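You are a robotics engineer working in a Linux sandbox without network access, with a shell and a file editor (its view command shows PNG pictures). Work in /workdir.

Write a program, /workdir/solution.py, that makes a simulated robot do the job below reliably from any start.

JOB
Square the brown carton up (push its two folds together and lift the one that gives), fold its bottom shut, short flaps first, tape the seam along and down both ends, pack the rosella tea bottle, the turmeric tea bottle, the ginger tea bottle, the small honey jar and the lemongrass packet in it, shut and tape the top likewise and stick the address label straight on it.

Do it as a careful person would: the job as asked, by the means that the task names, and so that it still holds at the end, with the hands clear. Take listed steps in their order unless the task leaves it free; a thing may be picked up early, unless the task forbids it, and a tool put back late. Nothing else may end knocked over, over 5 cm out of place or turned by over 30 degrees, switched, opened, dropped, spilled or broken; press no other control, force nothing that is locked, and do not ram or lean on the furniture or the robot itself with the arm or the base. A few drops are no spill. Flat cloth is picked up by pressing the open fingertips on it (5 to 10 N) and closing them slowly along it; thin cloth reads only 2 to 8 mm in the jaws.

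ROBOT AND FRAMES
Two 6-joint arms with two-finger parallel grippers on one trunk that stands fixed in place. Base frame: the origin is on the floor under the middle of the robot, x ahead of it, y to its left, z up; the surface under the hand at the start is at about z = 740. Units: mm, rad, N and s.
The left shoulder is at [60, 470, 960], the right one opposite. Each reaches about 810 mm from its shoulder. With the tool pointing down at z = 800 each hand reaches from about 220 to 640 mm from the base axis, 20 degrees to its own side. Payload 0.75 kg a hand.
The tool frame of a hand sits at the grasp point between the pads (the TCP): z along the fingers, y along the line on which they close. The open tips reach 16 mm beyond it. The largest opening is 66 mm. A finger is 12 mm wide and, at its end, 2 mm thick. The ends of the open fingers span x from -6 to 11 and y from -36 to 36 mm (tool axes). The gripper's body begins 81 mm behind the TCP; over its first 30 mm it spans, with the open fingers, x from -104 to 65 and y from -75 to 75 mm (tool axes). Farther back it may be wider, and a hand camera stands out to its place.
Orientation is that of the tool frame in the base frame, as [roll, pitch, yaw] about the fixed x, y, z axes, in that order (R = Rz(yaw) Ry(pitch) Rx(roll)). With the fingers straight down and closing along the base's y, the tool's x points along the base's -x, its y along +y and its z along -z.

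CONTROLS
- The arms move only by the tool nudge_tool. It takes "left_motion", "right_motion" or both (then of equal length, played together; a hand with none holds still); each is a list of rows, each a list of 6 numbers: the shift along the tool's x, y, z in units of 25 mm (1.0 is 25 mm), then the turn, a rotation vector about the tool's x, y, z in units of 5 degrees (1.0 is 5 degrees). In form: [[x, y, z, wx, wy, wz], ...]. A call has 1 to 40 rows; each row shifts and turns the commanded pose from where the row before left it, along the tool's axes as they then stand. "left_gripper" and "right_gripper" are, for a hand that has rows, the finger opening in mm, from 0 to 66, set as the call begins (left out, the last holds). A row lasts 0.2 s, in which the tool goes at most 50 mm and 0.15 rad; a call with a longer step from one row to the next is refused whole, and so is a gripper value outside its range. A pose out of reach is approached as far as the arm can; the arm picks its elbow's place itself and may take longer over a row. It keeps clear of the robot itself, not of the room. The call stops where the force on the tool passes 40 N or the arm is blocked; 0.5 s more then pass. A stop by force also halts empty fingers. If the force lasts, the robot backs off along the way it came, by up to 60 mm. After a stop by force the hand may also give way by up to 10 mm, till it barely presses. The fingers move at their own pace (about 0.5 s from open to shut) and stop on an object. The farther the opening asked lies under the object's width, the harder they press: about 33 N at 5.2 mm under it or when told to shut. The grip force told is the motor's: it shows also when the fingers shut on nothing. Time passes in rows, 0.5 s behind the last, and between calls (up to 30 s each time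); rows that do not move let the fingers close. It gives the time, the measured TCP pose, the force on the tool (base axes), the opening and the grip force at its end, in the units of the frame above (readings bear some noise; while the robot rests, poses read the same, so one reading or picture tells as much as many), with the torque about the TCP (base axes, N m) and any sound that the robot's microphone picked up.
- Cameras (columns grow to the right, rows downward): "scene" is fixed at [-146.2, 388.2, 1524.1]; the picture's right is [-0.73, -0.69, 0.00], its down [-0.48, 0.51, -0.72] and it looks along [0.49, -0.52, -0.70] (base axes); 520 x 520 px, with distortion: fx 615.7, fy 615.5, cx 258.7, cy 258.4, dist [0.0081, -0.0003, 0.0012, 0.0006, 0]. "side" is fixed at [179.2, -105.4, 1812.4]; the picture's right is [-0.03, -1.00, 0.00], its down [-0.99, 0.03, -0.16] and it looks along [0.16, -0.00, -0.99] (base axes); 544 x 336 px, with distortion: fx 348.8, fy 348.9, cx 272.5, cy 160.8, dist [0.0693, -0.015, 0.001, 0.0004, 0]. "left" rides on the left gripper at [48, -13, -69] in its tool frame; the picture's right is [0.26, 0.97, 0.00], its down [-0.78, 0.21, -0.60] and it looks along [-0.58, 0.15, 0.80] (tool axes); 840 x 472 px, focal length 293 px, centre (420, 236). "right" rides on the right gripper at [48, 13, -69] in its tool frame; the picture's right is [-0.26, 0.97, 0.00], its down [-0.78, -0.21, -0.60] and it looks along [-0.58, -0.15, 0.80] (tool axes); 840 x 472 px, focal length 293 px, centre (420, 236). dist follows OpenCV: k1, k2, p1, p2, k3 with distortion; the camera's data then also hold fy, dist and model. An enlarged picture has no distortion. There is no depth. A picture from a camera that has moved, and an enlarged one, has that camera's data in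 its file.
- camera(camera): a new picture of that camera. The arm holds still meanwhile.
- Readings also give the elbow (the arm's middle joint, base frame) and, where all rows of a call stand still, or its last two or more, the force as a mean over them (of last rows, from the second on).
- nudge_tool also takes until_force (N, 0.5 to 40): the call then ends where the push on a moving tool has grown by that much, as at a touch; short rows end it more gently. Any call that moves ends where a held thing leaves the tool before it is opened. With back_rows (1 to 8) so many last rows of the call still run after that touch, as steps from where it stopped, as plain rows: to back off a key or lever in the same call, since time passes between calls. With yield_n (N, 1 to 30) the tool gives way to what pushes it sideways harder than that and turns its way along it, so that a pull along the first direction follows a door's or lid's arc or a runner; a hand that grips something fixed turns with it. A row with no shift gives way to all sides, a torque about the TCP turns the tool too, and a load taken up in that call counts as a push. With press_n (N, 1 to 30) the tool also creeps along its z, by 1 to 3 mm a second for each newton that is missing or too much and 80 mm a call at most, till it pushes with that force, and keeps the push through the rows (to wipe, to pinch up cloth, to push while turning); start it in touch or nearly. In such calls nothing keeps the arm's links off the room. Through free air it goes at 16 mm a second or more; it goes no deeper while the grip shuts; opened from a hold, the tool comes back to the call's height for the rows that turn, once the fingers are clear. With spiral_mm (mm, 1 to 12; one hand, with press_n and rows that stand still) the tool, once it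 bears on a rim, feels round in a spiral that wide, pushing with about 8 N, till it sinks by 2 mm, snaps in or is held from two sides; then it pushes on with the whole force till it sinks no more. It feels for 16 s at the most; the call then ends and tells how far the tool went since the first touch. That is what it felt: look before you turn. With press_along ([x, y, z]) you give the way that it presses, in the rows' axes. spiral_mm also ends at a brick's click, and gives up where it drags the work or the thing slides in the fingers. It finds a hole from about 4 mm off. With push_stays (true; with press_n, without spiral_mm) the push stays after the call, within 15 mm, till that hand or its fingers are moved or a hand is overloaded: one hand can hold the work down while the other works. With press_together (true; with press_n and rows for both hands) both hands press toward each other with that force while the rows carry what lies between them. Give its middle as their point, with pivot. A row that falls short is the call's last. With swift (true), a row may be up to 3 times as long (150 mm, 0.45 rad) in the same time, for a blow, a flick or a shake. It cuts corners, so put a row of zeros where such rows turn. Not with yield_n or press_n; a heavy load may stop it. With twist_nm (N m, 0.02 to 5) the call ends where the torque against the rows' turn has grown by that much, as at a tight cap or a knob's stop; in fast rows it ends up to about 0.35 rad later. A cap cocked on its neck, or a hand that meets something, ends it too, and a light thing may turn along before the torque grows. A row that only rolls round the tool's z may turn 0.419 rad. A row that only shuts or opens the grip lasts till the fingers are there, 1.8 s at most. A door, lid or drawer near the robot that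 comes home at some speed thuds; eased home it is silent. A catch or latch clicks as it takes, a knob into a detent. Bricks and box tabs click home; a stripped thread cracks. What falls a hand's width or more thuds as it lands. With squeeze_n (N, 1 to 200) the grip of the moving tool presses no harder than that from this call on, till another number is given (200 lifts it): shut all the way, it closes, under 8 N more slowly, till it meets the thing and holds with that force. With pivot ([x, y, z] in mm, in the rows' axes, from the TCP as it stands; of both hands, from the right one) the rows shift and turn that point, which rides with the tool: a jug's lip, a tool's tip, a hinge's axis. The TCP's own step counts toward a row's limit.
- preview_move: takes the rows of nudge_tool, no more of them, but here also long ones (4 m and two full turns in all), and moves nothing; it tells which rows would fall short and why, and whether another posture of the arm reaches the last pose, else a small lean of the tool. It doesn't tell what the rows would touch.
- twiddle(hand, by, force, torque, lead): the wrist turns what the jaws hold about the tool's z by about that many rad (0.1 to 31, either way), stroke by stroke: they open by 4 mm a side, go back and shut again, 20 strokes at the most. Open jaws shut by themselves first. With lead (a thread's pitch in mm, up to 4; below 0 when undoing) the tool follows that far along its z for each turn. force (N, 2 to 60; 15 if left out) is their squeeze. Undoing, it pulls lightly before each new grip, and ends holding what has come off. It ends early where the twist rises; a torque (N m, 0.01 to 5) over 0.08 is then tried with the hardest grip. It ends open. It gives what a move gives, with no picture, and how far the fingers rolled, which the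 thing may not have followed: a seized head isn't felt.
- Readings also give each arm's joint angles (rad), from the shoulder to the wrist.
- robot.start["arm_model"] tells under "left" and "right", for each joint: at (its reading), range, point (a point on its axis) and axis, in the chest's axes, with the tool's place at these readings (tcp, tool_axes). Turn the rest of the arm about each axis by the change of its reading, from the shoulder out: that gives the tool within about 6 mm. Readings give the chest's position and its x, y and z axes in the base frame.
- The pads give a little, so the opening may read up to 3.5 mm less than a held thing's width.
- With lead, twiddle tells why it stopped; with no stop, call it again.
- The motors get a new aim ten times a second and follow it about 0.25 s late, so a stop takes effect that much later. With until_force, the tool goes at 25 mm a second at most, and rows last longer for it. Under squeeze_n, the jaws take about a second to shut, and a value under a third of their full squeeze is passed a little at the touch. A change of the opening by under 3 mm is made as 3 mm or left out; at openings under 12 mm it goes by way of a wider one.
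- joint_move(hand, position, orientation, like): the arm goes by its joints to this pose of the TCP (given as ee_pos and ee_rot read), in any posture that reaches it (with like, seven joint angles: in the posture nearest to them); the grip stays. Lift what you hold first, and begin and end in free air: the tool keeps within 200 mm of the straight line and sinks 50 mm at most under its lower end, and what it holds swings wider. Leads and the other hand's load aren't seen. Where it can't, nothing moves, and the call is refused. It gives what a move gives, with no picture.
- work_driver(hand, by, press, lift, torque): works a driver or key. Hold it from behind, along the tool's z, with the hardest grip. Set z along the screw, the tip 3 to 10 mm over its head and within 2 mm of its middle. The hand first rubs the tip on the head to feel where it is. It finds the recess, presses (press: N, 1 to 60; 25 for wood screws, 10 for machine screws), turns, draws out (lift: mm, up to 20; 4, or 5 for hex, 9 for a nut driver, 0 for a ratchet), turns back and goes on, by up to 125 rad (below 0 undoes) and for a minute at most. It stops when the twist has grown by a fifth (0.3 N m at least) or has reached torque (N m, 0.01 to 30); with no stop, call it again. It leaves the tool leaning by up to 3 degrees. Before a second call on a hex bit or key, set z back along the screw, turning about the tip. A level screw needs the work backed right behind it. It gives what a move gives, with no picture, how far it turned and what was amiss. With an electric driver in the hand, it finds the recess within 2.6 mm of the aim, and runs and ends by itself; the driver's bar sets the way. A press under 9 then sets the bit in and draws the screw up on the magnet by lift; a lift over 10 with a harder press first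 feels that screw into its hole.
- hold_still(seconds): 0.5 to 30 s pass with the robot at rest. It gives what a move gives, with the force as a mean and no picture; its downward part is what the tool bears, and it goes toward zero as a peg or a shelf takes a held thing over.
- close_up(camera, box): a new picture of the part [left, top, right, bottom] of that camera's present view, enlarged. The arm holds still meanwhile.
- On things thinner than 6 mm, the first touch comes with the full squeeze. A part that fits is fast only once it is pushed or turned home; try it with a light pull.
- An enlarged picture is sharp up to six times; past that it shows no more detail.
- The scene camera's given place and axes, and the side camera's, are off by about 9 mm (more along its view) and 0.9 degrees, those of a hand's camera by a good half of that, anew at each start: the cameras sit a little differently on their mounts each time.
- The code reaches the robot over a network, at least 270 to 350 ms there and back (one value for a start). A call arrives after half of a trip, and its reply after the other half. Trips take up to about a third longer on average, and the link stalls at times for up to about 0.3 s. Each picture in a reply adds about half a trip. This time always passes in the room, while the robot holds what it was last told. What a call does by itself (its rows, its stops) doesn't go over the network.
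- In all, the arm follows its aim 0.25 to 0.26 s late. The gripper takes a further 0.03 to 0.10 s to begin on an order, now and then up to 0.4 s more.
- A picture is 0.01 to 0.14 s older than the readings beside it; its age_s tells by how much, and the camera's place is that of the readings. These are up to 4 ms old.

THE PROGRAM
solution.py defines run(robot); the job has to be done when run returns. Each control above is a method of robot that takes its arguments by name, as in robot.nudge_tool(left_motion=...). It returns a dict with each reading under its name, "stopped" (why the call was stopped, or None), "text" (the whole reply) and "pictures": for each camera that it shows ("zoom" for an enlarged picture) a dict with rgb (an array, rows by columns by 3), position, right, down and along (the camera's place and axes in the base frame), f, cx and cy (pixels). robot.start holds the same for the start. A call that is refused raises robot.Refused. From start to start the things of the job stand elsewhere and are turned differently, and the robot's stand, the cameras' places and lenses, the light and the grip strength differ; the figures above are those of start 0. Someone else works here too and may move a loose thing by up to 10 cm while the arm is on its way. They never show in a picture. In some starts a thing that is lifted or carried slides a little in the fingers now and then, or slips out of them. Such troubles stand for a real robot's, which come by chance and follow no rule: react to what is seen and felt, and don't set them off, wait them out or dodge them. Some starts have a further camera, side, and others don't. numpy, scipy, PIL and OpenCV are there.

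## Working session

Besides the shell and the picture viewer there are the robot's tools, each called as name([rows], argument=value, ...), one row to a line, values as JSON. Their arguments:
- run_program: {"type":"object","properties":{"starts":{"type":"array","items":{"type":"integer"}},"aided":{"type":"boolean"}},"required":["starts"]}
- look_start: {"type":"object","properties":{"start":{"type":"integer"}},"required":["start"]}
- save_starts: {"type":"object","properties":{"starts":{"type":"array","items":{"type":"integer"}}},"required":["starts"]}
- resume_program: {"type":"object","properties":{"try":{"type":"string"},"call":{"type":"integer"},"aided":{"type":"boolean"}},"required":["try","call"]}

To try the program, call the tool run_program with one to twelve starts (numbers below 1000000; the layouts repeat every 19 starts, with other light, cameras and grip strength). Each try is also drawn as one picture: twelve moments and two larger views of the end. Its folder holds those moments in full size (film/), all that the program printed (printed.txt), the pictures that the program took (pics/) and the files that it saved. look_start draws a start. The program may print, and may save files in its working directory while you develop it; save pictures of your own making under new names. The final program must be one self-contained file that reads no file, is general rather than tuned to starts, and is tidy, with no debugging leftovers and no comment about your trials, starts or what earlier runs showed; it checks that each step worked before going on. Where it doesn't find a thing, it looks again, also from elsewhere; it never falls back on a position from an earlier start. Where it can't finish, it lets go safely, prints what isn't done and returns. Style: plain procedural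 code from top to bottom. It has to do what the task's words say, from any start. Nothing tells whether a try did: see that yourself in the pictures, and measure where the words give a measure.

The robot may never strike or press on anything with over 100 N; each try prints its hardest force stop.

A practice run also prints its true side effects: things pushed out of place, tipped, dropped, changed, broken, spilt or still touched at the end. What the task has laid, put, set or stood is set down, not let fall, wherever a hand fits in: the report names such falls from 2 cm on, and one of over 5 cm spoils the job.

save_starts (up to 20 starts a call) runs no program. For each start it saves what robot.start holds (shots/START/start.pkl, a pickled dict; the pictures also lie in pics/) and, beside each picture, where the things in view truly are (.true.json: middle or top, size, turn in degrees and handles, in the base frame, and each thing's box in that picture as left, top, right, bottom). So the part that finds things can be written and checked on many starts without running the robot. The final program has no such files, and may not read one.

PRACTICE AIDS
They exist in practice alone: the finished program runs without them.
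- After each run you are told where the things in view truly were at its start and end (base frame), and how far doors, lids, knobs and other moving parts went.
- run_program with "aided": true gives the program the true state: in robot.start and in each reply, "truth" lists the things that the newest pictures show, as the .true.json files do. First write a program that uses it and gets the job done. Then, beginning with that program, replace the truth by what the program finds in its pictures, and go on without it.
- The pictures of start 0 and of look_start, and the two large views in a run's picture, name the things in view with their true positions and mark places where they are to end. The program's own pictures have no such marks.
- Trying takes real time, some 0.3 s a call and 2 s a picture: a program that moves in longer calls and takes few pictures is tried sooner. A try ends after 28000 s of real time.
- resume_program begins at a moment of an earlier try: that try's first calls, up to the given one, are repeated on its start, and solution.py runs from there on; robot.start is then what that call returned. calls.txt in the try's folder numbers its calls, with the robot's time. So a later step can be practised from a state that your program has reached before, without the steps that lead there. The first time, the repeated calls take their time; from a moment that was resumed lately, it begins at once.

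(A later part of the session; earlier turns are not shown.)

View /tmp/a.png

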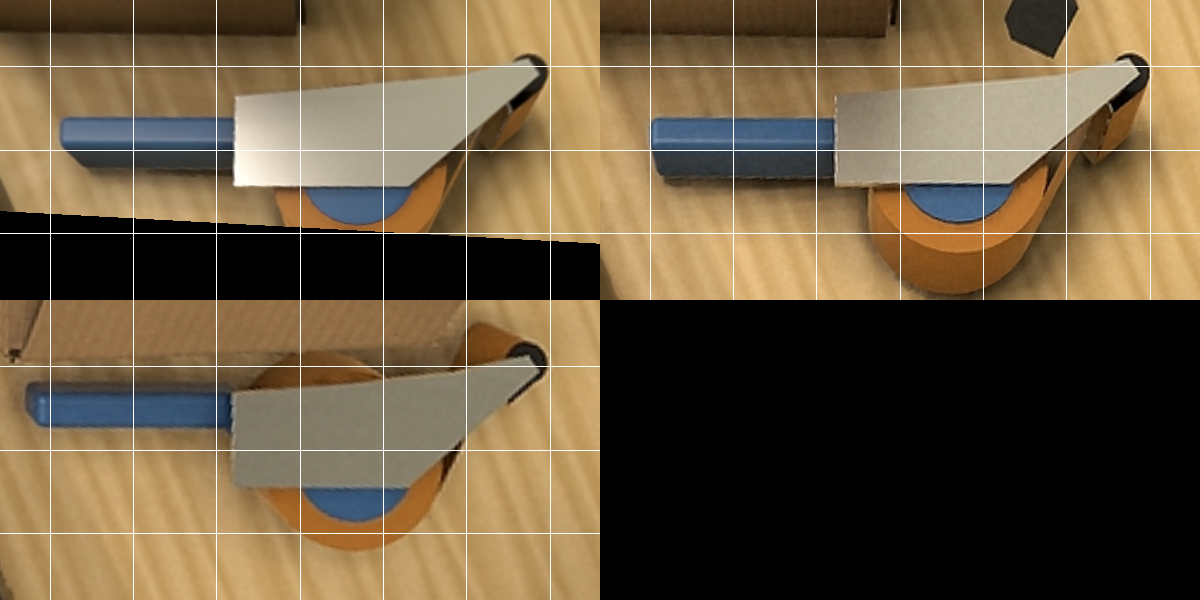

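```bash
cd /workdir/dev; ls; wc -l lib.py cam.py cal.py see.py room.py find.py s1.py s2.py s3.py s4.py s5.py s6.py; for f in lib cam cal see room find s1 s2 s3 s4 s5 s6; do cmp $f.py bak93/$f.py; done
```

```text
bak80
bak81
bak82
bak83
bak86
bak93
build.sh
cal.py
cal0.py
cal10.pkl
cal14.pkl
cal19.pkl
cal5.pkl
cals.py
cam.py
chk.py
common.py
dbg.py
drift.py
dry.py
dry2.py
dryx.py
e0.py
e1.py
e10.py
e11.py
e12.py
e13.py
e14.py
e15.py
e16.py
e17.py
e18.py
e19.py
e2.py
e20.py
e21.py
e22.py
e23.py
e24.py
e25.py
e26.py
e27.py
e28.py
e29.py
e3.py
e30.py
e31.py
e32.py
e33.py
e34.py
e35.py
e36.py
e37.py
e38.py
e39.py
e4.py
e40.py
e41.py
e42.py
e43.py
e44.py
e46.py
e5.py
e6.py
e7.py
e8.py
e9.py
ed.py
final.py
find.py
fit.py
fit2.py
fit3.py
fit4.py
fit5.py
fit6.py
fl.py
gun.py
ids.py
kp.py
lay.py
lb.py
lf.py
lg
lib.py
lib_old.py
lj
log
mkcal.py
mkid.py
mkres.py
mont.py
off.py
ov.py
pk.py
plat.py
rc.py
rec.py
res.py
room.py
rv.py
s1.py
s2.py
s3.py
s4.py
s5.py
s6.py
see.py
slides.py
smoke.py
sq.py
st.py
t1.py
t10.py
t11.py
t12.py
t13.py
t14.py
t15.py
t16.py
t17.py
t18.py
t19.py
t2.py
t20.py
t21.py
t22.py
t3.py
t4.py
t5.py
t6.py
t7.py
t8.py
t9.py
tail.py
tf.py
tg.py
tl.py
tn.py
tour.pkl
tour.py
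up.py
ver.py
vis0.py
   327 lib.py
    59 cam.py
    66 cal.py
   179 see.py
   146 room.py
   242 find.py
   328 s1.py
   339 s2.py
   203 s3.py
   271 s4.py
   188 s5.py
   163 s6.py
  2511 total
```

```bash
cd /workdir/dev; cat s4.py
```

```text
NOSE, ROLLER, HANDLE = np.array([153.5, -17, -29]), np.array([141.5, -50.5, 0]), np.array([-58, -17, -6])
SWIVEL = 40
GUN_STAND = pose([375, -490, TABLE + 29], Rz(rad(12)))


def on_gun(K, rise=0, turn=math.pi):
    """The hand's pose on the gun that lay in frame K and is raised about its nose; at first it swivels in the jaws."""
    return K @ pose(NOSE + Ry(rad(rise)) @ (G["handle"] - NOSE), Ry(rad(max(0, rise - SWIVEL))) @ down(turn))


def over_seam(B, y, z, pitch, x=0):
    """The hand's pose that brings the gun's roller to a point of the rim's frame."""
    return B @ pose([x, y, z], Rx(-rad(pitch)) @ np.column_stack([-Z, -Y, -X])) @ pose(-ROLLER) @ G["in gun"]


def bear_gun(D):
    """Note the hand's pose in the frame of the gun that it carries."""
    G["in gun"], G["handle"] = D, np.array([D[0, 3], *HANDLE[1:]])
    G["point"]["right"], G["load"]["right"] = at(inv(D), ROLLER), (4.5, at(inv(D), [20, 0, 0]))


def holds_gun():
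    return 17 < gap("right") < 30


def slide_path(K, goal, turn):
    return [on_gun(blend(K, goal, t), 2, turn) for t in np.linspace(0, 1, 9)]


def hoist_path():
    """From the reared gun to the gun that hangs beside the carton, the long way round, which unwinds the wrist."""
    B = G["carton"]["B"]
    first, last = raised(on_gun(GUN_STAND, 64), 30), over_seam(B, -175, 0, 0, -260)
    turn = math.pi + heading_of(B) - heading_of(GUN_STAND)
    return [pose(blend(first, last, t)[:3, 3], Rz(turn * t) @ on_gun(GUN_STAND, 64 + 26 * t)[:3, :3]) for t in np.linspace(0, 1, 9)]


def look_for_gun():
    rest("right")
    G["gun"] = sought(find_gun, "tape gun", [picture("right")] + views_of(G["gun"][:3, 3], 280, ()))


def grip_gun(turn):
    """Close on the lying gun's handle after a last look at it."""
    K = G["gun"]
    go("right", raised(on_gun(K, 0, turn), 75), 60)
    offset = settle("right", raised(on_gun(K, 0, turn), 45), (1, 1, 0), 1.5)
    view, points = picture("right"), grid(*(K[:2, 3:] + [-220, 220]), TABLE + 36, 2)
    score, seen = places(chart([view], "blue", points), points, [((-88, -17), (64, 10), 0)], [heading_of(K)])[0]
    note("handle", round(score, 2), at(inv(K), seen[:3, 3])[:2]); keep("hover", [view])  #D
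    if score < 0.3 or (np.abs(at(inv(K), seen[:3, 3])[:2]) > [22, 9]).any():
        raise Trouble("the tape gun is not where it was")
    mv("right", shifted(on_gun(K, 0, turn), offset), step=6)
    rel("right", [0, 0, 0], grip=0, rest=5, squeeze_n=200)
    st("gun gripped", ["right"])  #D
    if not holds_gun():
        raise Trouble("the tape gun is not in the jaws")


def leave_gun():
    G["load"]["right"], G["point"]["right"], G["handle"] = None, np.zeros(3), HANDLE
    set_grip("right", 60)
    withdraw("right")


def gauge_gun():
    """Measure how the gun hangs in the jaws."""
    K = tool("right") @ inv(G["in gun"])
    views = views_of(K[:3, 3], 200, ["right"])
    keep("gauge", views)  #D

    def hanging(x):
        return K @ pose(G["handle"] + [x[1], 0, x[2]], Ry(rad(x[0])) @ Rz(rad(x[3]))) @ pose(-G["handle"])

    for spans in ((10, 10, 6, 4), (20, 25, 8, 6)):
        x, score = fit(views, lambda x: [at(hanging(x), part) for part in GUN], spans, dark=True)
        note("gauge", x, round(score, 2)); audit_gun(hanging(x))  #D
        if holds_gun() and score > 0.37:
            return bear_gun(inv(hanging(x)) @ tool("right"))
    raise Trouble("the tape gun does not hang right in the jaws")


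def take_gun():
    """Slide the gun to where the arm can swing it, rear it up and lift it."""
    G["handle"], home = HANDLE, G.setdefault("gun home", G["gun"])
    if np.linalg.norm((home - G["gun"])[:3, 3]) > 35:
        G["gun home"] = G["gun"]
    if room_for("right", slide_path(G["gun"], GUN_STAND, math.pi), 22, []) < 0:
        grip_gun(0)
        mv("right", slide_path(G["gun"], GUN_STAND, 0) + [on_gun(GUN_STAND, 0, 0)], step=8, turn=0.05)
        leave_gun()
        G["gun"] = GUN_STAND
    grip_gun(math.pi)
    mv("right", slide_path(G["gun"], GUN_STAND, math.pi), step=8, turn=0.05)
    mv("right", [on_gun(GUN_STAND, rise) for rise in (10, 20, 30, 40, 50, 62)], step=12)
    if not holds_gun():
        raise Trouble("the tape gun slipped from the jaws")
    bear_gun(pose(HANDLE, Ry(-rad(SWIVEL)) @ down(math.pi)))
    del G["room"]["gun"]
    mv("right", hoist_path(), step=18)


def put_gun_back():
    """Stand the gun on its nose, lay it down and slide it to where it lay."""
    home = G["gun home"]
    mv("right", hoist_path()[::-1], step=18)
    mv("right", on_gun(GUN_STAND, 62), step=5)
    G["load"]["right"], G["point"]["right"] = None, np.zeros(3)
    mv("right", [on_gun(GUN_STAND, rise) for rise in (50, 40, 30, 20, 10, 2)], step=10)
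    for share in np.linspace(0, 1, 11):
        end = pose(home[:3, 3], blend(home, GUN_STAND, share)[:3, :3])
        if room_for("right", slide_path(GUN_STAND, end, math.pi), 22, []) > 0:
            mv("right", slide_path(GUN_STAND, end, math.pi) + [on_gun(end)], step=8, turn=0.05)
            note("gun turned by", round(deg(turn_between(home, end))))  #D
            break
    G["gun"] = end


def astride(z):
    """The left hand, open, with a fingertip on each long flap."""
    T = G["carton"]["B"] @ tip_at([0, 30, z], down(rad(-102), rad(50)))
    return leant(T, T[:3, 1])


def beside_seam(z):
    return leant(G["carton"]["B"] @ tip_at([52, -10, z], down(rad(-160), rad(42))))


def hold_shut(hand_at, opening, heights):
    """Press the left hand's fingertips down on the long flaps."""
    for z, push in heights:
        mv("left", hand_at(z), push=[0, 0, -push], grip=opening, step=10 if z > 25 else 5, rest=2 * (z < 5))
    st("hold", ["left"]); cs()  #D
    if not -9 < (tool("left") - hand_at(0))[2, 3] < 14:
        raise Trouble("the flaps are not held shut")


def roller():
    """Where the gun's roller is, along the seam and over the rim."""
    return at(inv(G["carton"]["B"]) @ tool("right"), G["point"]["right"])[1:]


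def roll(stations, push=(0, 0), step=5, **options):
    """Roll the gun through stations (y, z, pitch) while the left hand holds the carton against it; returns what was heard."""
    B = G["carton"]["B"]
    pushes = {"right": B[:3, :3] @ [0, *push], "left": B[:3, :3] @ [0, max(0, -0.6 * push[0]), -15]}
    move(G["aim"]["left"], [over_seam(B, *s) for s in stations], step, push=pushes, **options)
    heard = str(G["now"].get("heard"))
    audit_roller(stations[-1], push, heard)  #D
    if not holds_gun() or np.abs(roller() - stations[-1][:2]).max() > max(27, 3.4 * abs(push[0])):
        raise Trouble("the tape gun does not follow the carton")
    return heard


def tape_end(side, heights, pitch):
    """Roll the gun along an end wall through these heights; press harder where no tape is heard to unwind, and start afresh where it sticks."""
    def set_on(z):
        roll([(135 * side, z, pitch), (124 * side, z, pitch)], step=4)

    set_on(heights[0])
    push = 8
    for z in heights:
        while "rip" not in roll([(124 * side, z, pitch)], (-push * side, 0), rest=2) and push < 11:
            push += 1.5
            if abs(roller()[1] - z) > 19:
                set_on(z)


def tape_top(stations):
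    """Roll along the seam; downward the arm is stiff, so the aim follows the height at which the roller is found."""
    for y in stations:
        if roller()[1] < -2:
            raise Trouble("the tape gun is not on the flaps")
        roll([(y, roller()[1], 0)], (1, -8), rest=1)


def first_pitch():
    """How far the gun's nose can be turned toward the far end before the hand nears the board or the end of its reach."""
    B, butt = G["carton"]["B"], carried(inv(G["in gun"]), np.array([[-143, -17, 0, 20.0]]))
    for pitch in (-24, -21, -18, -15):
        if room_for("right", [over_seam(B, -138, z, pitch) for z in (-51, 8)], 22, G["room"]["board"], butt) > 12:
            return pitch
    return -12


def lay_tape():
    """One strip up the far end, along the seam and down the near end, where the blade cuts it."""
    B, pitch = G["carton"]["B"], first_pitch()
    go("left", astride(80), 66)
    hold_shut(astride, 66, ((60, 0), (40, 2), (20, 8), (4, 13), (2, 16)))
    mv("right", [over_seam(B, -152, -30, -5, -110), over_seam(B, -146, -51, pitch + 5)], step=18)
    gauge_gun()
    tape_end(-1, (-51, -29, -7), pitch)
    roll([(-130, -5, pitch), (-132, 8, pitch), (-128, 22, pitch / 2), (-118, 34, 0)], step=4)
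    gauge_gun()
    roll([(-105, 28, 0), (-101, 13, 0)], step=3)
    tape_top((-101, -101, -80, -48))
    rel("left", [0, 0, 0], rest=2)
    rel("left", [0, 20, 35], step=10)
    hold_shut(beside_seam, 0, ((30, 0), (2, 0), (2, 12)))
    tape_top((-10, 30, 70, 100, 116))
    pitch = next((p for p in (60, 56, 52) if room_for("right", [over_seam(B, 143, 20, p)], 22, []) > 0), 48)
    heights = np.array([-15, -33, -53]) - 5 * bool(G["packed"])
    roll([(130, 24, 5), (138, 18, pitch)], turn=0.06)
    gauge_gun()
    roll([(140, 0, pitch)])
    tape_end(1, heights, pitch)
    for pitch in (48, 40, 33, 26):
        if "snap" in roll([(124, heights[-1], pitch)], (-6.5, 0), turn=0.03):
            return
    raise Trouble("the blade does not cut the tape")


def leave_seam():
    """Take the gun off the carton, from wherever it is, and then the left hand."""
    B, (y, z) = G["carton"]["B"], roller()
    pitch = deg(math.atan2(*-(inv(B) @ G["aim"]["right"] @ inv(G["in gun"]))[1:3, 0]))
    out = y + 30 * np.sign(y) * (z < 5)
    if np.abs(G["aim"]["right"] - hoist_path()[-1]).max() > 1:
        mv("right", over_seam(B, out, z + 8, pitch), step=6)
        mv("right", [over_seam(B, out, 40, max(0, min(pitch, 30))), over_seam(B, min(out, -60), 50, 0, -220), hoist_path()[-1]], step=18)
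    rel("left", [0, 0, 0], rest=2)
    rel("left", [0, 30, 60], step=10)
    rest("left")


def tape_shares(views):
    """On how much of the seam and of both ends tape is seen, by its colour against the card beside it."""
    B, slope, xs = G["carton"]["B"], math.tan(rad(G["carton"]["shear"])), (-50, -12, 12, 50)
    faces = [(Z, [[(x, y, 3) for x in xs] for y in range(-100, 101, 10)])]
    faces += [(side * Y, [[(x, side * 113.5 + x * slope, z) for x in xs] for z in (-14, -22, -30, -38)]) for side in (-1, 1)]
    shares = []
    for normal, cells in faces:
        points, seen = at(B, cells), False
        for view in views:
            if unit(view["T"][:3, 3] - points.mean((0, 1))) @ B[:3, :3] @ normal > 0.2:
                c = sampled(view, cv2.blur(tint(view), (3, 3)), points)[..., 1:]
                tape, card = c[:, 1:3], c[:, [0, 3]]
                seen = seen | ((tape - card < [-0.08, -0.12]).all(-1) & (np.abs(card + [0.05, 0]) < [0.12, 0.22]).all(-1))
        shares.append(np.mean(np.atleast_2d(seen).any(1)))
    note("taped", np.round(shares, 2).tolist())  #D
    return shares


def tape_seam():
    """Tape the folded flaps, put the gun back and see that the tape lies as it should."""
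    for _ in range(5):
        try:
            take_gun()
            try:
                gauge_gun()
                lay_tape()
            except Trouble as why:
                report(why)
            leave_seam()
            if holds_gun():
                gauge_gun()
                put_gun_back()
        except Trouble as why:
            report(why)
            if holds_gun() and tool("right")[2, 3] > TABLE + 60:
                put_gun_back()
        leave_gun()
        look_for_gun()
        place_carton(flaps=[70, 70, 90, 90])
        views = look_at_carton(15, 30, out=160)
        if min(tape_shares(views)) > 0.9:
            return place_carton(flaps=[90, 90, 90, 90])
    raise Trouble("the tape does not hold")
```

```bash
cd /workdir/dev; cat find.py; cat e46.py
```

```text
# Each kind: colour of its top, size, width in the jaws in each attitude, depth and force of the grip, outline.
GOODS = {
    "jar": {"colour": "gold", "half": (0, 0), "radius": 25, "height": 64, "widths": (49, 50), "depth": 6, "squeeze": 22,
            "top": drum((0, 0), 23, (53, 63)), "body": [drum((0, 0), 25, (1, 46))]},
    "packet": {"colour": "green", "half": (40, 22.5), "radius": 0, "height": 60, "widths": (45, 45, 60), "depth": 6, "squeeze": 7.5,
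               "top": block((-40, 40), (-22.5, 22.5), (0, 60)), "body": []},
    "bottle": {"colour": "white", "half": (0, 0), "radius": 20, "height": 111, "widths": (30, 39), "depth": 4, "squeeze": 22,
               "top": drum((0, 0), 15.2, (95, 110.5)), "body": [drum((0, 0), 19.5, (1, 78))]},
}
SLOTS = [block(xs, (-41.2, -36.8), (11.5,)) for xs in ((67, 139), (-139, -67))]
GUN = [drum((36, 8.5), 54, (-23, 24.5)), drum((36, 8.5), 36, (26, 26.5)), drum((141.5, -50.5), 12, (-26, 26)), block((-153, -24), (-28, -6), (-14, 14))]
LABEL = block((-57, 57), (-38, 38), (0,))
PLATFORM = np.array([[50, -800, 833], [170, -800, 833], [50, 500, 833], [170, 500, 833]])
WHOLE = ((150, 800), (-780, 480))


def heading_of(T):
    return math.atan2(T[1, 0], T[0, 0])


def wrapped(angle, period=2 * math.pi):
    return (angle + period / 2) % period - period / 2


def find_table(views):
    """The table's near and left edges and the foot of the board behind it."""
    points = grid(*WHOLE, TABLE, 5)
    wood = cv2.medianBlur((chart(views, "wood", points) > 0.4).astype(np.uint8), 7) > 0
    xs, ys = points[:, 0, 0], points[0, :, 1]
    near = np.median(xs[wood[:, (ys > -450) & (ys < 300)].argmax(0)])
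    left = np.median(ys[::-1][wood[(xs > near) & (xs < 650), ::-1].argmax(1)])
    behind = ~wood[xs > 520][:, (ys > -330) & (ys < -110)]
    behind[-1] = True
    far = np.percentile(xs[xs > 520][behind.argmax(0)], 30)
    G["table"] = {"near": near, "left": left, "far": far}
    furnish(near, far)


def on_table(points, margin=0):
    x, y, edge = points[..., 0], points[..., 1], G["table"]
    return (x > edge["near"] + margin) & (y < edge["left"] - margin) & ((x < edge["far"] - margin) | (y > 120))


def find_flat(views):
    """The flat carton's frame: under the middle of its lowest wall, x away from the robot, y toward the left fold."""
    points = grid(*WHOLE, TABLE + 10, 2.5)
    shade = chart(views, "shade", points)
    shade[~on_table(points, 5)] = np.median(shade)
    shapes, found = [((0, -75), (140, 185), 0), ((103, -40), (36, 2), 1), ((-103, -40), (36, 2), 1)], []
    for _, rough in places(np.minimum(shade, 0.45), points, shapes[:1], np.radians(np.arange(-70, 71, 2)), 3):
        near = np.linalg.norm(points - rough[:3, 3], axis=-1) < 30
        _, F = places(shade, points, shapes, heading_of(rough) + np.radians(np.arange(-5, 5.1)), allowed=near)[0]
        found.append(refined(views, F, SLOTS, (15, 8, 4), panels=lambda x: [PLATFORM]))
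    F, edges = max(found, key=lambda f: f[1])
    note("flat", [round(f[1], 2) for f in found], show_frame(F))  #D
    if edges < 0.57:
        return None
    lay_flat(F)
    return F


def lay_flat(F):
    G["flat"], G["room"]["flat"] = F, [solid(F, (-141, 141), (-260, 110), (0, 12))]


def find_gun(views):
    """The lying gun's frame: at its middle, x from the handle to the nose."""
    points = grid(WHOLE[0], (-800, -150), TABLE + 50, 2.5)
    shapes = [((36, 8.5), (0, 0), 36), ((-88, -17), (64, 11), 0)]
    score, K = places(chart(views, "blue", points), points, shapes, np.radians(np.arange(0, 360, 2)))[0]
    K, _ = refined(views, shifted(K, [0, 0, 29]), GUN, (5, 5, 4), dark=True)
    note("gun", round(score, 2), round(_, 2), show_frame(K))  #D
    if score < 0.45:
        return None
    G["room"]["gun"] = [solid(K, (36, 36), (8.5, 8.5), (-29, 0), 40), solid(K, (-6, 78), (-34, 51), (-29, 29)), solid(K, (-18, 90), (-8, 25), (-29, 29)),
                        solid(K, (20, 52), (-46, 63), (-29, 29)), solid(K, (60, 154), (-63, -15), (-29, 29)), solid(K, (-153, 0), (-29, -5), (-29, 16))]
    return K


def find_label(views):
    """The frame of the label on its feeder: at its middle, x from its free end into the feeder."""
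    points = grid(WHOLE[0], (-250, 480), TABLE + 75, 2.5)
    white = chart(views, "white", points) * on_table(points)
    score, L = places(white, points, [((0, 0), (57, 38), 0)], np.radians(np.arange(-80, 81, 2)))[0]
    L, _ = refined(views, shifted(L, [0, 0, 75]), [LABEL], (5, 5, 3), dark=True)
    note("label", round(score, 2), round(_, 2), show_frame(L))  #D
    if score < 0.5:
        return None
    G["room"]["feeder"] = [solid(L, (-33, 85), (-60, 60), (-75, 0))]
    G["room"]["label"] = [solid(L, (-53, 0), (-35, 35), (-2, 0))]
    return L


def spots_of(views, kind, xs, ys, number, floor=TABLE):
    """The likeliest places (score, frame) of a kind of goods, by the colour of its top."""
    good = GOODS[kind]
    points = grid(xs, ys, floor + good["height"] - 5, 2)
    values = chart(views, good["colour"], points)
    if kind == "packet":
        return places(values, points, [((0, 0), good["half"], 0)], np.radians(np.arange(0, 180, 5)), number)
    return places(values, points, [((0, 0), (0, 0), good["top"][0, 0])], number=number)


def kind_of(name):
    return GOODS[name.split()[0]]


def attitudes(kind):
    """The frames over its place on the table in which a good can rest: upright, tipped over once, and twice."""
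    good = kind_of(kind)
    (a, b), h = np.add(good["half"], good["radius"]), good["height"] / 2
    return [np.eye(4), pose([-h, 0, a], Ry(math.pi / 2)), pose([0, h, b], Rx(math.pi / 2))][:2 + (kind == "packet")]


def attitude_of(T):
    return int(np.abs(T[2, [2, 0, 1]]).argmax())


def middle_of(name, T):
    return at(T, [0, 0, kind_of(name)["height"] / 2])


def carton_panels():
    return panels_of(**G["carton"]) if "carton" in G else []


def pinned(views, kind, T, span=4, whole=False):
    """A good's frame refined by its outline, or that of its top alone, and how well that agrees with the views."""
    good, M = GOODS[kind], pose(middle_of(kind, T))
    parts = [at(inv(M) @ T, part) for part in [good["top"]] + good["body"] * (whole or attitude_of(T) > 0)]
    spans = (span + 5, span + 5, span + 3) if kind == "packet" or attitude_of(T) else (span, span)
    N, edges = refined(views, M, parts, spans, panels=lambda x: carton_panels() * whole)
    return N @ inv(M) @ T, edges


def good_solid(name, T):
    good = kind_of(name)
    (a, b), r = good["half"], good["radius"]
    return solid(T, (-a, a), (-b, b), (0.65 * r * attitude_of(T), good["height"] - 0.65 * r), r)


def stand_good(name, T):
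    G["goods"][name], G["room"][name] = T, [good_solid(name, T)]


def in_the_open(points):
    """Which points lie over the table, and neither in the carton nor at the gun or the feeder."""
    free = on_table(points, -10)
    for frame, half, radius in [s for name in ("gun", "feeder", "inside") for s in G["room"].get(name, [])]:
        free = free & ((np.abs(at(frame, points)) - half)[..., :2].max(-1) > radius + 8)
    return free


def guesses(views, kind, number, fallen):
    """Frames in which a kind of goods may rest on the table, by its colour and by its footprint."""
    good, xs, ys = GOODS[kind], (G["table"]["near"] - 20, 720), (-400, G["table"]["left"] + 20)
    found = [T for _, T in spots_of(views, kind, xs, ys, 8) if in_the_open(T[:3, 3])][:number]
    for k, A in list(enumerate(attitudes(kind)))[kind == "bottle":1 + 2 * fallen]:
        size, rolls = at(A, np.vstack([good["top"], *good["body"]])).max(0), k > 0 and kind != "packet"
        points = grid(xs, ys, TABLE + (size[2] / 2 if rolls else size[2] - 7), 2.5)
        r, yaws = (size[0], [0]) if kind == "jar" and k == 0 else (4, np.radians(np.arange(0, 180, 6)))
        for _, T in places(filled(views, points, carton_panels()), points, [((0, 0), size[:2] - r, r)], yaws, number, in_the_open(points)):
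            found += [nudged(T, [0, 0, turn]) @ A for turn in (0, 180)[:1 + rolls]]
    return found


def judged(views, kind, T):
    """How well a good in about this frame agrees with the views in all, and by its outline; and its frame."""
    good = GOODS[kind]
    T, edges = pinned(views, kind, T, whole=True)
    cores = [at(T, part.mean(0) + share * (part - part.mean(0))) for part in [good["top"], *good["body"]] for share in (0.7, 0.4)]
    colour, full = chart(views, good["colour"], cores[0][None]).mean(), filled(views, np.vstack(cores)[None], carton_panels()).mean()
    return edges + (colour + full) / 4, edges, T


def find_goods(views):
    """The frames of the goods that are still to be packed, if all of them are seen; to see a fallen one takes many views."""
    missing, many, found = list(G["goods"]), len(views) > 5, []
    for kind in GOODS:
        number = sum(name.startswith(kind) for name in missing)
        if number:
            found += [(*judged(views, kind, T), kind) for T in guesses(views, kind, number + 1, many)]
    for score, edges, T, kind in sorted(found, key=lambda f: -f[0]):
        name = next((name for name in missing if name.startswith(kind)), None)
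        others = [s for other in G["goods"] if other not in missing for s in G["room"][other]]
        sure = score > 0.8 if many else score > 0.92 and edges > 0.53
        if name and sure and distance(carried(T, good_balls(name)), others) > -10:
            missing.remove(name)
            stand_good(name, T if attitude_of(T) else pinned(views, kind, T, 2)[0])
            note("  ", name, attitude_of(T), round(score, 2), round(edges, 2)) if edges < 0.52 or attitude_of(T) else 0  #D
    note("   missing", missing, len(views)) if missing else 0  #D
    return None if missing else G["goods"]


def panels_of(B, shear, flaps, depth):
    """The four walls and four upper flaps (+x, -x, +y, -y; degrees inward) of the carton whose rim has the frame B."""
    walls, leaves = [], []
    for ends, angle, drop in zip((((1, -1), (1, 1)), ((-1, 1), (-1, -1)), ((1, 1), (-1, 1)), ((-1, -1), (1, -1))), np.radians(flaps), (0, 0, 3.5, 3.5)):
        a, b = (np.array([78.5 * sx * math.cos(rad(shear)), 113.5 * sy + 78.5 * sx * math.sin(rad(shear)), -drop]) for sx, sy in ends)
        walls.append(at(B, [a, b, a - Z * (depth - drop), b - Z * (depth - drop)]))
        along = unit(b - a)
        inward = np.cross(Z, along)
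        lift = (inward * (1 - math.cos(angle)) + Z * math.sin(angle)) * 1.75
        a, b, leaf = a + 4 * along + lift, b - 4 * along + lift, 75 * (Z * math.cos(angle) + inward * math.sin(angle))
        leaves.append(at(B, [a, b, a + leaf, b + leaf]))
    return walls + leaves


def place_carton(**state):
    carton = G.setdefault("carton", {})
    carton.update(state)
    G["room"]["carton"] = []
    for a, b, c, _ in panels_of(**carton):
        frame = pose(a, axes(np.cross(b - a, c - a), b - a))
        G["room"]["carton"].append(solid(frame, (0, np.linalg.norm(b - a)), (0, np.linalg.norm(c - a)), (0, 0), 2))
    G["room"]["inside"] = [solid(carton["B"], (-78, 78), (-113, 113), (-carton["depth"], -60))]


def fit_carton(views, span, flap_span):
    """Refine the carton's place, shear and flaps; returns how well its edges agree with the views."""
    B, shear, flaps, depth = (G["carton"][key] for key in ("B", "shear", "flaps", "depth"))
    flaps = np.array(flaps, float)

    def body(x):
        return panels_of(nudged(B, x), shear + x[3], flaps, depth)

    x, score = fit(views, lambda x: body(x)[:8 if flap_span == 0 else 4], (span, span, span / 2.5, 4), body)
    B, shear = nudged(B, x), shear + x[3]
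    for i in range(4 if flap_span else 0):
        turns = [(0.35, 0)]
        for start in (0, -45, 45) if flap_span > 30 else (0,):
            def leaves(x):
                return panels_of(B, shear, flaps + np.eye(4)[i] * (start + x[0]), depth)

            turn, edges = fit(views, lambda x: [leaves(x)[4 + i]], (flap_span if flap_span <= 30 else 22,), leaves)
            turns.append((edges - 0.04 * (start != 0), start + turn[0]))
        flaps[i] += max(turns)[1]
    x, score = fit(views, body, (4, 4, 2, 2), body)
    place_carton(B=nudged(B, x), shear=shear + x[3], flaps=flaps)
    return score


def gun_now(tag=""):
    call("hold_still", seconds=1.5); picture("side"); t = truth("blue tape gun", 3)
    note(tag, t and {k: v for k, v in t.items() if k not in ("box", "handles")})
def run(robot):
    begin(robot); G["step"] = 4
    path = hoist_path()
    mv("right", [path[0], blend(path[0], path[1], 0.2)], step=18)
    st("up", ["right"]); gun_now()
    with contextlib.suppress(Trouble):
        mv("right", blend(path[0], path[1], 0.99), step=18, grip=25)
    st("dropped", ["right"]); gun_now()
    leave_gun(); gun_now()
    rest("right")
    keep("tape gun", [picture("right")] + views_of(G["gun"][:3, 3], 280, ()))
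```

```bash
cd /workdir/dev; cp bak93/solution_final.py ../solution.py; cat lib.py
```

```text
import contextlib
import itertools
import math
import numpy as np
import cv2
from scipy.spatial.transform import Rotation as Rot

TABLE = 740.0
X, Y, Z = np.eye(3)
rad = math.radians
deg = math.degrees
G = {"cmd": {}, "aim": {}, "way": {}, "push": {}, "load": {"left": None, "right": None}, "now": None, "robot": None,
     "point": {"left": np.zeros(3), "right": np.zeros(3)},
     "wood": {}, "room": {}, "fixed": {}, "goods": {}, "packed": {},
     "base": np.zeros(3), "zero": {"left": np.zeros(6), "right": np.zeros(6)},
     "mount": {camera: np.zeros(6) for camera in ("left", "right", "scene", "side")}}
SHOULDER = {"left": np.array([60.0, 470.0, 960.0]), "right": np.array([60.0, -470.0, 960.0])}


class Trouble(Exception):
    """Something did not go as it should."""


def report(why):
    print(f"Looking again, because {why}.")


def unit(v):
    v = np.asarray(v, float)
    return v / np.linalg.norm(v)


def rotv(axis, angle):
    return Rot.from_rotvec(unit(axis) * angle).as_matrix()


def pose(p, R=None):
    T = np.eye(4)
    T[:3, 3] = p
    if R is not None:
        T[:3, :3] = R
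    return T


def at(T, p):
    return np.asarray(p, float) @ T[:3, :3].T + T[:3, 3]


def raised(T, height):
    return shifted(T, Z * height)


def inv(T):
    return pose(-T[:3, :3].T @ T[:3, 3], T[:3, :3].T)


def shifted(T, d):
    return pose(T[:3, 3] + np.asarray(d, float), T[:3, :3])


def axes(z, x):
    """Tool axes with the fingers along z and the camera's side toward x."""
    z = unit(z)
    x = unit(np.asarray(x, float) - np.dot(x, z) * z)
    return np.column_stack([x, np.cross(z, x), z])


def down(heading, lean=0.0):
    """Fingers down, the back of the hand toward heading, the tips leaning that way."""
    h = np.array([math.cos(heading), math.sin(heading), 0.0])
    return axes(-Z * math.cos(lean) + h * math.sin(lean), -h * math.cos(lean) - Z * math.sin(lean))


def blend(A, B, t):
    w = Rot.from_matrix(A[:3, :3].T @ B[:3, :3]).as_rotvec()
    return pose(A[:3, 3] + t * (B[:3, 3] - A[:3, 3]), A[:3, :3] @ Rot.from_rotvec(w * t).as_matrix())


def turn_between(A, B):
    return Rot.from_matrix(A[:3, :3].T @ B[:3, :3]).magnitude()


def Rx(a):
    c, s = math.cos(a), math.sin(a)
    return np.array([[1, 0, 0], [0, c, -s], [0, s, c]])


def Ry(a):
    c, s = math.cos(a), math.sin(a)
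    return np.array([[c, 0, s], [0, 1, 0], [-s, 0, c]])


def Rz(a):
    c, s = math.cos(a), math.sin(a)
    return np.array([[c, -s, 0], [s, c, 0], [0, 0, 1]])


UPPER, FORE, HAND, BEND = 305.9, 300.0, 199.7, 0.1974
LIMITS = np.array([[-3.054, 3.054], [-1.815, 1.221], [0.2, 3.106], [-3.054, 3.054], [-1.832, 2.199], [-3.054, 3.054]])
STIFFNESS = np.array([67.0, 200.0, 240.0, 80.0, 140.0, 10.0])
TOOL = np.array([[0, 0, 1], [0, 1, 0], [-1, 0, 0]], float)


def fk(hand, q):
    """Tool pose, elbow and wrist for the six joint angles."""
    s = -1 if hand == "left" else 1
    R = Rz(s * q[0])
    elbow = SHOULDER[hand] + G["base"] + R @ Ry(q[1] + BEND) @ Z * UPPER
    R = R @ Ry(q[1] + q[2] - math.pi / 2)
    wrist = elbow + R @ X * FORE
    R = R @ Rx(s * q[3]) @ Ry(q[4]) @ Rx(s * q[5])
    return pose(wrist + R @ X * HAND, R @ TOOL), elbow, wrist


def ik(hand, T, flip=False):
    """Joint angles (elbow up) for a tool pose, or None where the wrist cannot get there."""
    s = -1 if hand == "left" else 1
    w = T[:3, 3] - T[:3, 2] * HAND - SHOULDER[hand] - G["base"]
    d = np.linalg.norm(w)
    if not 60 < d < UPPER + FORE:
        return None
    heading = math.atan2(w[1], w[0])
    up = math.atan2(math.hypot(w[0], w[1]), w[2]) - math.acos((UPPER ** 2 + d * d - FORE ** 2) / (2 * UPPER * d))
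    q1 = up - BEND
    q2 = math.pi - math.acos((UPPER ** 2 + FORE ** 2 - d * d) / (2 * UPPER * FORE)) + BEND
    M = (Rz(heading) @ Ry(q1 + q2 - math.pi / 2)).T @ T[:3, :3] @ TOOL.T
    k = -1 if flip else 1
    q4 = k * math.acos(np.clip(M[0, 0], -1, 1))
    q3 = math.atan2(k * M[1, 0], -k * M[2, 0])
    q5 = math.atan2(k * M[0, 1], k * M[0, 2])
    return np.array([s * heading, q1, q2, s * q3, q4, s * q5])


def within(q, margin):
    return (q > LIMITS[:, 0] + margin).all() and (q < LIMITS[:, 1] - margin).all()


def follow(hand, poses, q, margin=0.02):
    """The joints along a path from q on, or None if it leaves their range or makes the wrist jump."""
    out = []
    for T in poses:
        options = [a for a in (ik(hand, T), ik(hand, T, True)) if a is not None]
        if not options:
            return None
        new = min(options, key=lambda a: np.abs(a - q).sum())
        if np.abs(new - q).max() > 1.2 or not within(new - G["zero"][hand], margin):
            G["why"] = (len(out), q.round(2).tolist(), new.round(2).tolist())  #D
            return None
        q = new
        out.append(q)
    return np.array(out)


def read_joints(hand):
    return np.delete(np.array(G["now"][hand + "_joint angles"]), 2)


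def read_tool(hand):
    now = G["now"]
    return pose(now[hand + "_ee_pos"] + G["base"], Rot.from_euler("xyz", now[hand + "_ee_rot"]).as_matrix())


def joints(hand):
    return read_joints(hand) + G["zero"][hand]


def tool(hand):
    """Where the tool truly is: its reading, corrected by the joints' zeros."""
    return fk(hand, joints(hand))[0] @ inv(fk(hand, read_joints(hand))[0]) @ read_tool(hand)


def gap(hand):
    return G["now"][hand + "_finger_gap"]


def call(name, **args):
    try:
        reply = getattr(G["robot"], name)(**args)
    except G["robot"].Refused as why:
        raise Trouble(f"a call was refused ({why})")
    if "left_ee_pos" in reply:
        G["now"] = reply
    G["last"] = reply
    return reply


def jacobian(hand, q, point=(0, 0, 0)):
    """How a point that rides with the tool shifts (mm) and turns for each joint's turn."""
    T = fk(hand, q)[0]
    moved = [fk(hand, q + 1e-5 * e)[0] for e in np.eye(6)]
    return np.array([np.r_[at(M, point) - at(T, point), Rot.from_matrix(M[:3, :3] @ T[:3, :3].T).as_rotvec()] for M in moved]).T / 1e-5


def lag(hand, q, way):
    """How far the joints rest off their command, by sag and friction, after turning that way (-1 to 1)."""
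    T, elbow, wrist = fk(hand, q)
    turn = q[0] * (-1 if hand == "left" else 1)
    e, w, t = ((p - SHOULDER[hand]) @ [math.cos(turn), math.sin(turn), 0] for p in (elbow, wrist, T[:3, 3]))
    upper, fore = (0.5 * e + w + 0.3 * t) / 1.8, (w + 0.4 * t) / 1.4 - e
    sag = np.array([0, 52e-6 * upper, 24e-6 * fore, 0, 0, 0])
    friction = np.array([0.0025, 38e-6 * abs(upper), 24e-6 * abs(fore), 0.002, 0.0035, 0.001])
    return sag - friction * way


def give(hand, q, push):
    """The joints' lead that makes the tool push with that force (N), its load's weight borne."""
    torque = jacobian(hand, q, G["point"][hand])[:3].T @ push if np.any(push) else np.zeros(6)
    if G["load"][hand]:
        weight, point = G["load"][hand]
        torque += jacobian(hand, q, point)[2] * weight
    return torque / 1000 / STIFFNESS


def count(a, b, step, turn):
    return max(1, math.ceil(np.linalg.norm(b[:3, 3] - a[:3, 3]) / step), math.ceil(turn_between(a, b) / turn))


def rows(start, poses):
    out = []
    for T in poses:
        D = inv(start) @ T
        out.append([float(v) for v in np.r_[D[:3, 3] / 25, Rot.from_matrix(D[:3, :3]).as_rotvec() / rad(5)]])
        start = T
    return out


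def per_hand(value, hand, default=None):
    return value.get(hand, default) if isinstance(value, dict) else default if value is None else value


def move(left=None, right=None, step=25.0, turn=0.11, grip=None, push=None, rest=0, **options):
    """Straight moves through the given poses; two hands' lists are played side by side.

    The commands lead the poses by the joints' sag and friction and by what the push at the end takes."""
    goals = {h: g if isinstance(g, list) else [g] for h, g in (("left", left), ("right", right)) if g is not None}
    poses = {h: [G["aim"][h]] for h in goals}
    for i in range(max(len(g) for g in goals.values())):
        ends = {h: (poses[h][-1], g[min(i, len(g) - 1)]) for h, g in goals.items()}
        n = max(count(a, b, step, turn) for a, b in ends.values())
        for h, (a, b) in ends.items():
            poses[h] += [blend(a, b, (k + 1) / n) for k in range(n)]
    plan = {}
    for h in goals:
        qs = follow(h, poses[h] + [poses[h][-1]] * rest, joints(h))
        if qs is None:
            raise Trouble(f"the {h} hand cannot reach {np.round(poses[h][-1][:3, 3])}")
        way, before, after = G["way"][h], G["push"][h], np.array(per_hand(push, h, np.zeros(3)), float)
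        plan[h] = []
        for k in range(1, len(qs)):
            way = np.clip(way + (qs[k] - qs[k - 1]) / 0.001, -1, 1)
            now = before + (after - before) * min(1, k / min(3, len(qs) - 1))
            q = qs[k] - lag(h, qs[k], way) + give(h, qs[k], now) - G["zero"][h]
            plan[h].append((fk(h, q)[0], fk(h, qs[k])[0], way, now))
    for k in reversed(range(len(plan[h]))):
        ends = {h: (plan[h][k - 1][0] if k else G["cmd"][h], plan[h][k][0]) for h in plan}
        if max(count(a, b, 48, 0.145) for a, b in ends.values()) > 1:
            for h, (a, b) in ends.items():
                plan[h].insert(k, (blend(a, b, 0.5), *plan[h][k][1:]))
    for i in range(0, len(plan[h]), 40):
        args = dict(options)
        for h in plan:
            args[h + "_motion"] = rows(G["cmd"][h], [p[0] for p in plan[h][i:i + 40]])
            if per_hand(grip, h) is not None:
                args[h + "_gripper"] = float(per_hand(grip, h))
        reply = call("nudge_tool", **args)
        stopped = reply["stopped"] or next((k for k in reply if "out of reach" in k), None)
        if stopped:
            forget()
            raise Trouble(f"a move was stopped ({stopped})")
        for h in plan:
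            G["cmd"][h], G["aim"][h], G["way"][h], G["push"][h] = plan[h][i:i + 40][-1]


def forget():
    """After a stop the commands are those under which the hands rest where they are."""
    for h in SHOULDER:
        q, still = joints(h), np.zeros(6)
        G["cmd"][h] = fk(h, q - lag(h, q, still) + give(h, q, np.zeros(3)) - G["zero"][h])[0]
        G["aim"][h], G["way"][h], G["push"][h] = tool(h), still, np.zeros(3)


def mv(hand, goal, **options):
    move(**{hand: goal}, **options)


def rel(hand, shift, **options):
    mv(hand, shifted(G["aim"][hand], shift), **options)


def between(hand, A, B, n=10):
    """Poses from A to B with the joints turning evenly."""
    a, b = ik(hand, A), ik(hand, B)
    return [A, B] if a is None or b is None else [fk(hand, q)[0] for q in np.linspace(a, b, n + 1)]


def settle(hand, T, mask=(1, 1, 1), tolerance=1.0):
    """Go to a pose and correct the aim by the readings; returns the aim's offset."""
    offset = np.zeros(3)
    for _ in range(3):
        mv(hand, shifted(T, offset), step=6)
        miss = (T[:3, 3] - tool(hand)[:3, 3]) * mask
        if np.abs(miss).max() < tolerance:
            break
        offset += miss
    return offset


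def swing(hand, goal):
    """Turn the joints to these angles; this also ties the arm's command to a known pose."""
    way = np.clip((goal - joints(hand)) / 0.005, -1, 1)
    q = goal - lag(hand, goal, way) + give(hand, goal, np.zeros(3)) - G["zero"][hand]
    T, C = fk(hand, goal)[0], fk(hand, q)[0]
    reply = call("joint_move", hand=hand, position=[float(v) for v in C[:3, 3] - G["base"]],
                 orientation=[float(v) for v in Rot.from_matrix(C[:3, :3]).as_euler("xyz")],
                 like=[float(v) for v in np.insert(q, 2, 0)])
    if reply["stopped"]:
        forget()
        raise Trouble(f"a move was stopped ({reply['stopped']})")
    G["cmd"][hand], G["aim"][hand], G["way"][hand], G["push"][hand] = C, T, way, np.zeros(3)


def begin(robot):
    G["robot"] = robot
    G["now"] = G["last"] = robot.start
    if "left_ee_pos" not in robot.start:
        call("hold_still", seconds=0.5)
    forget()
```

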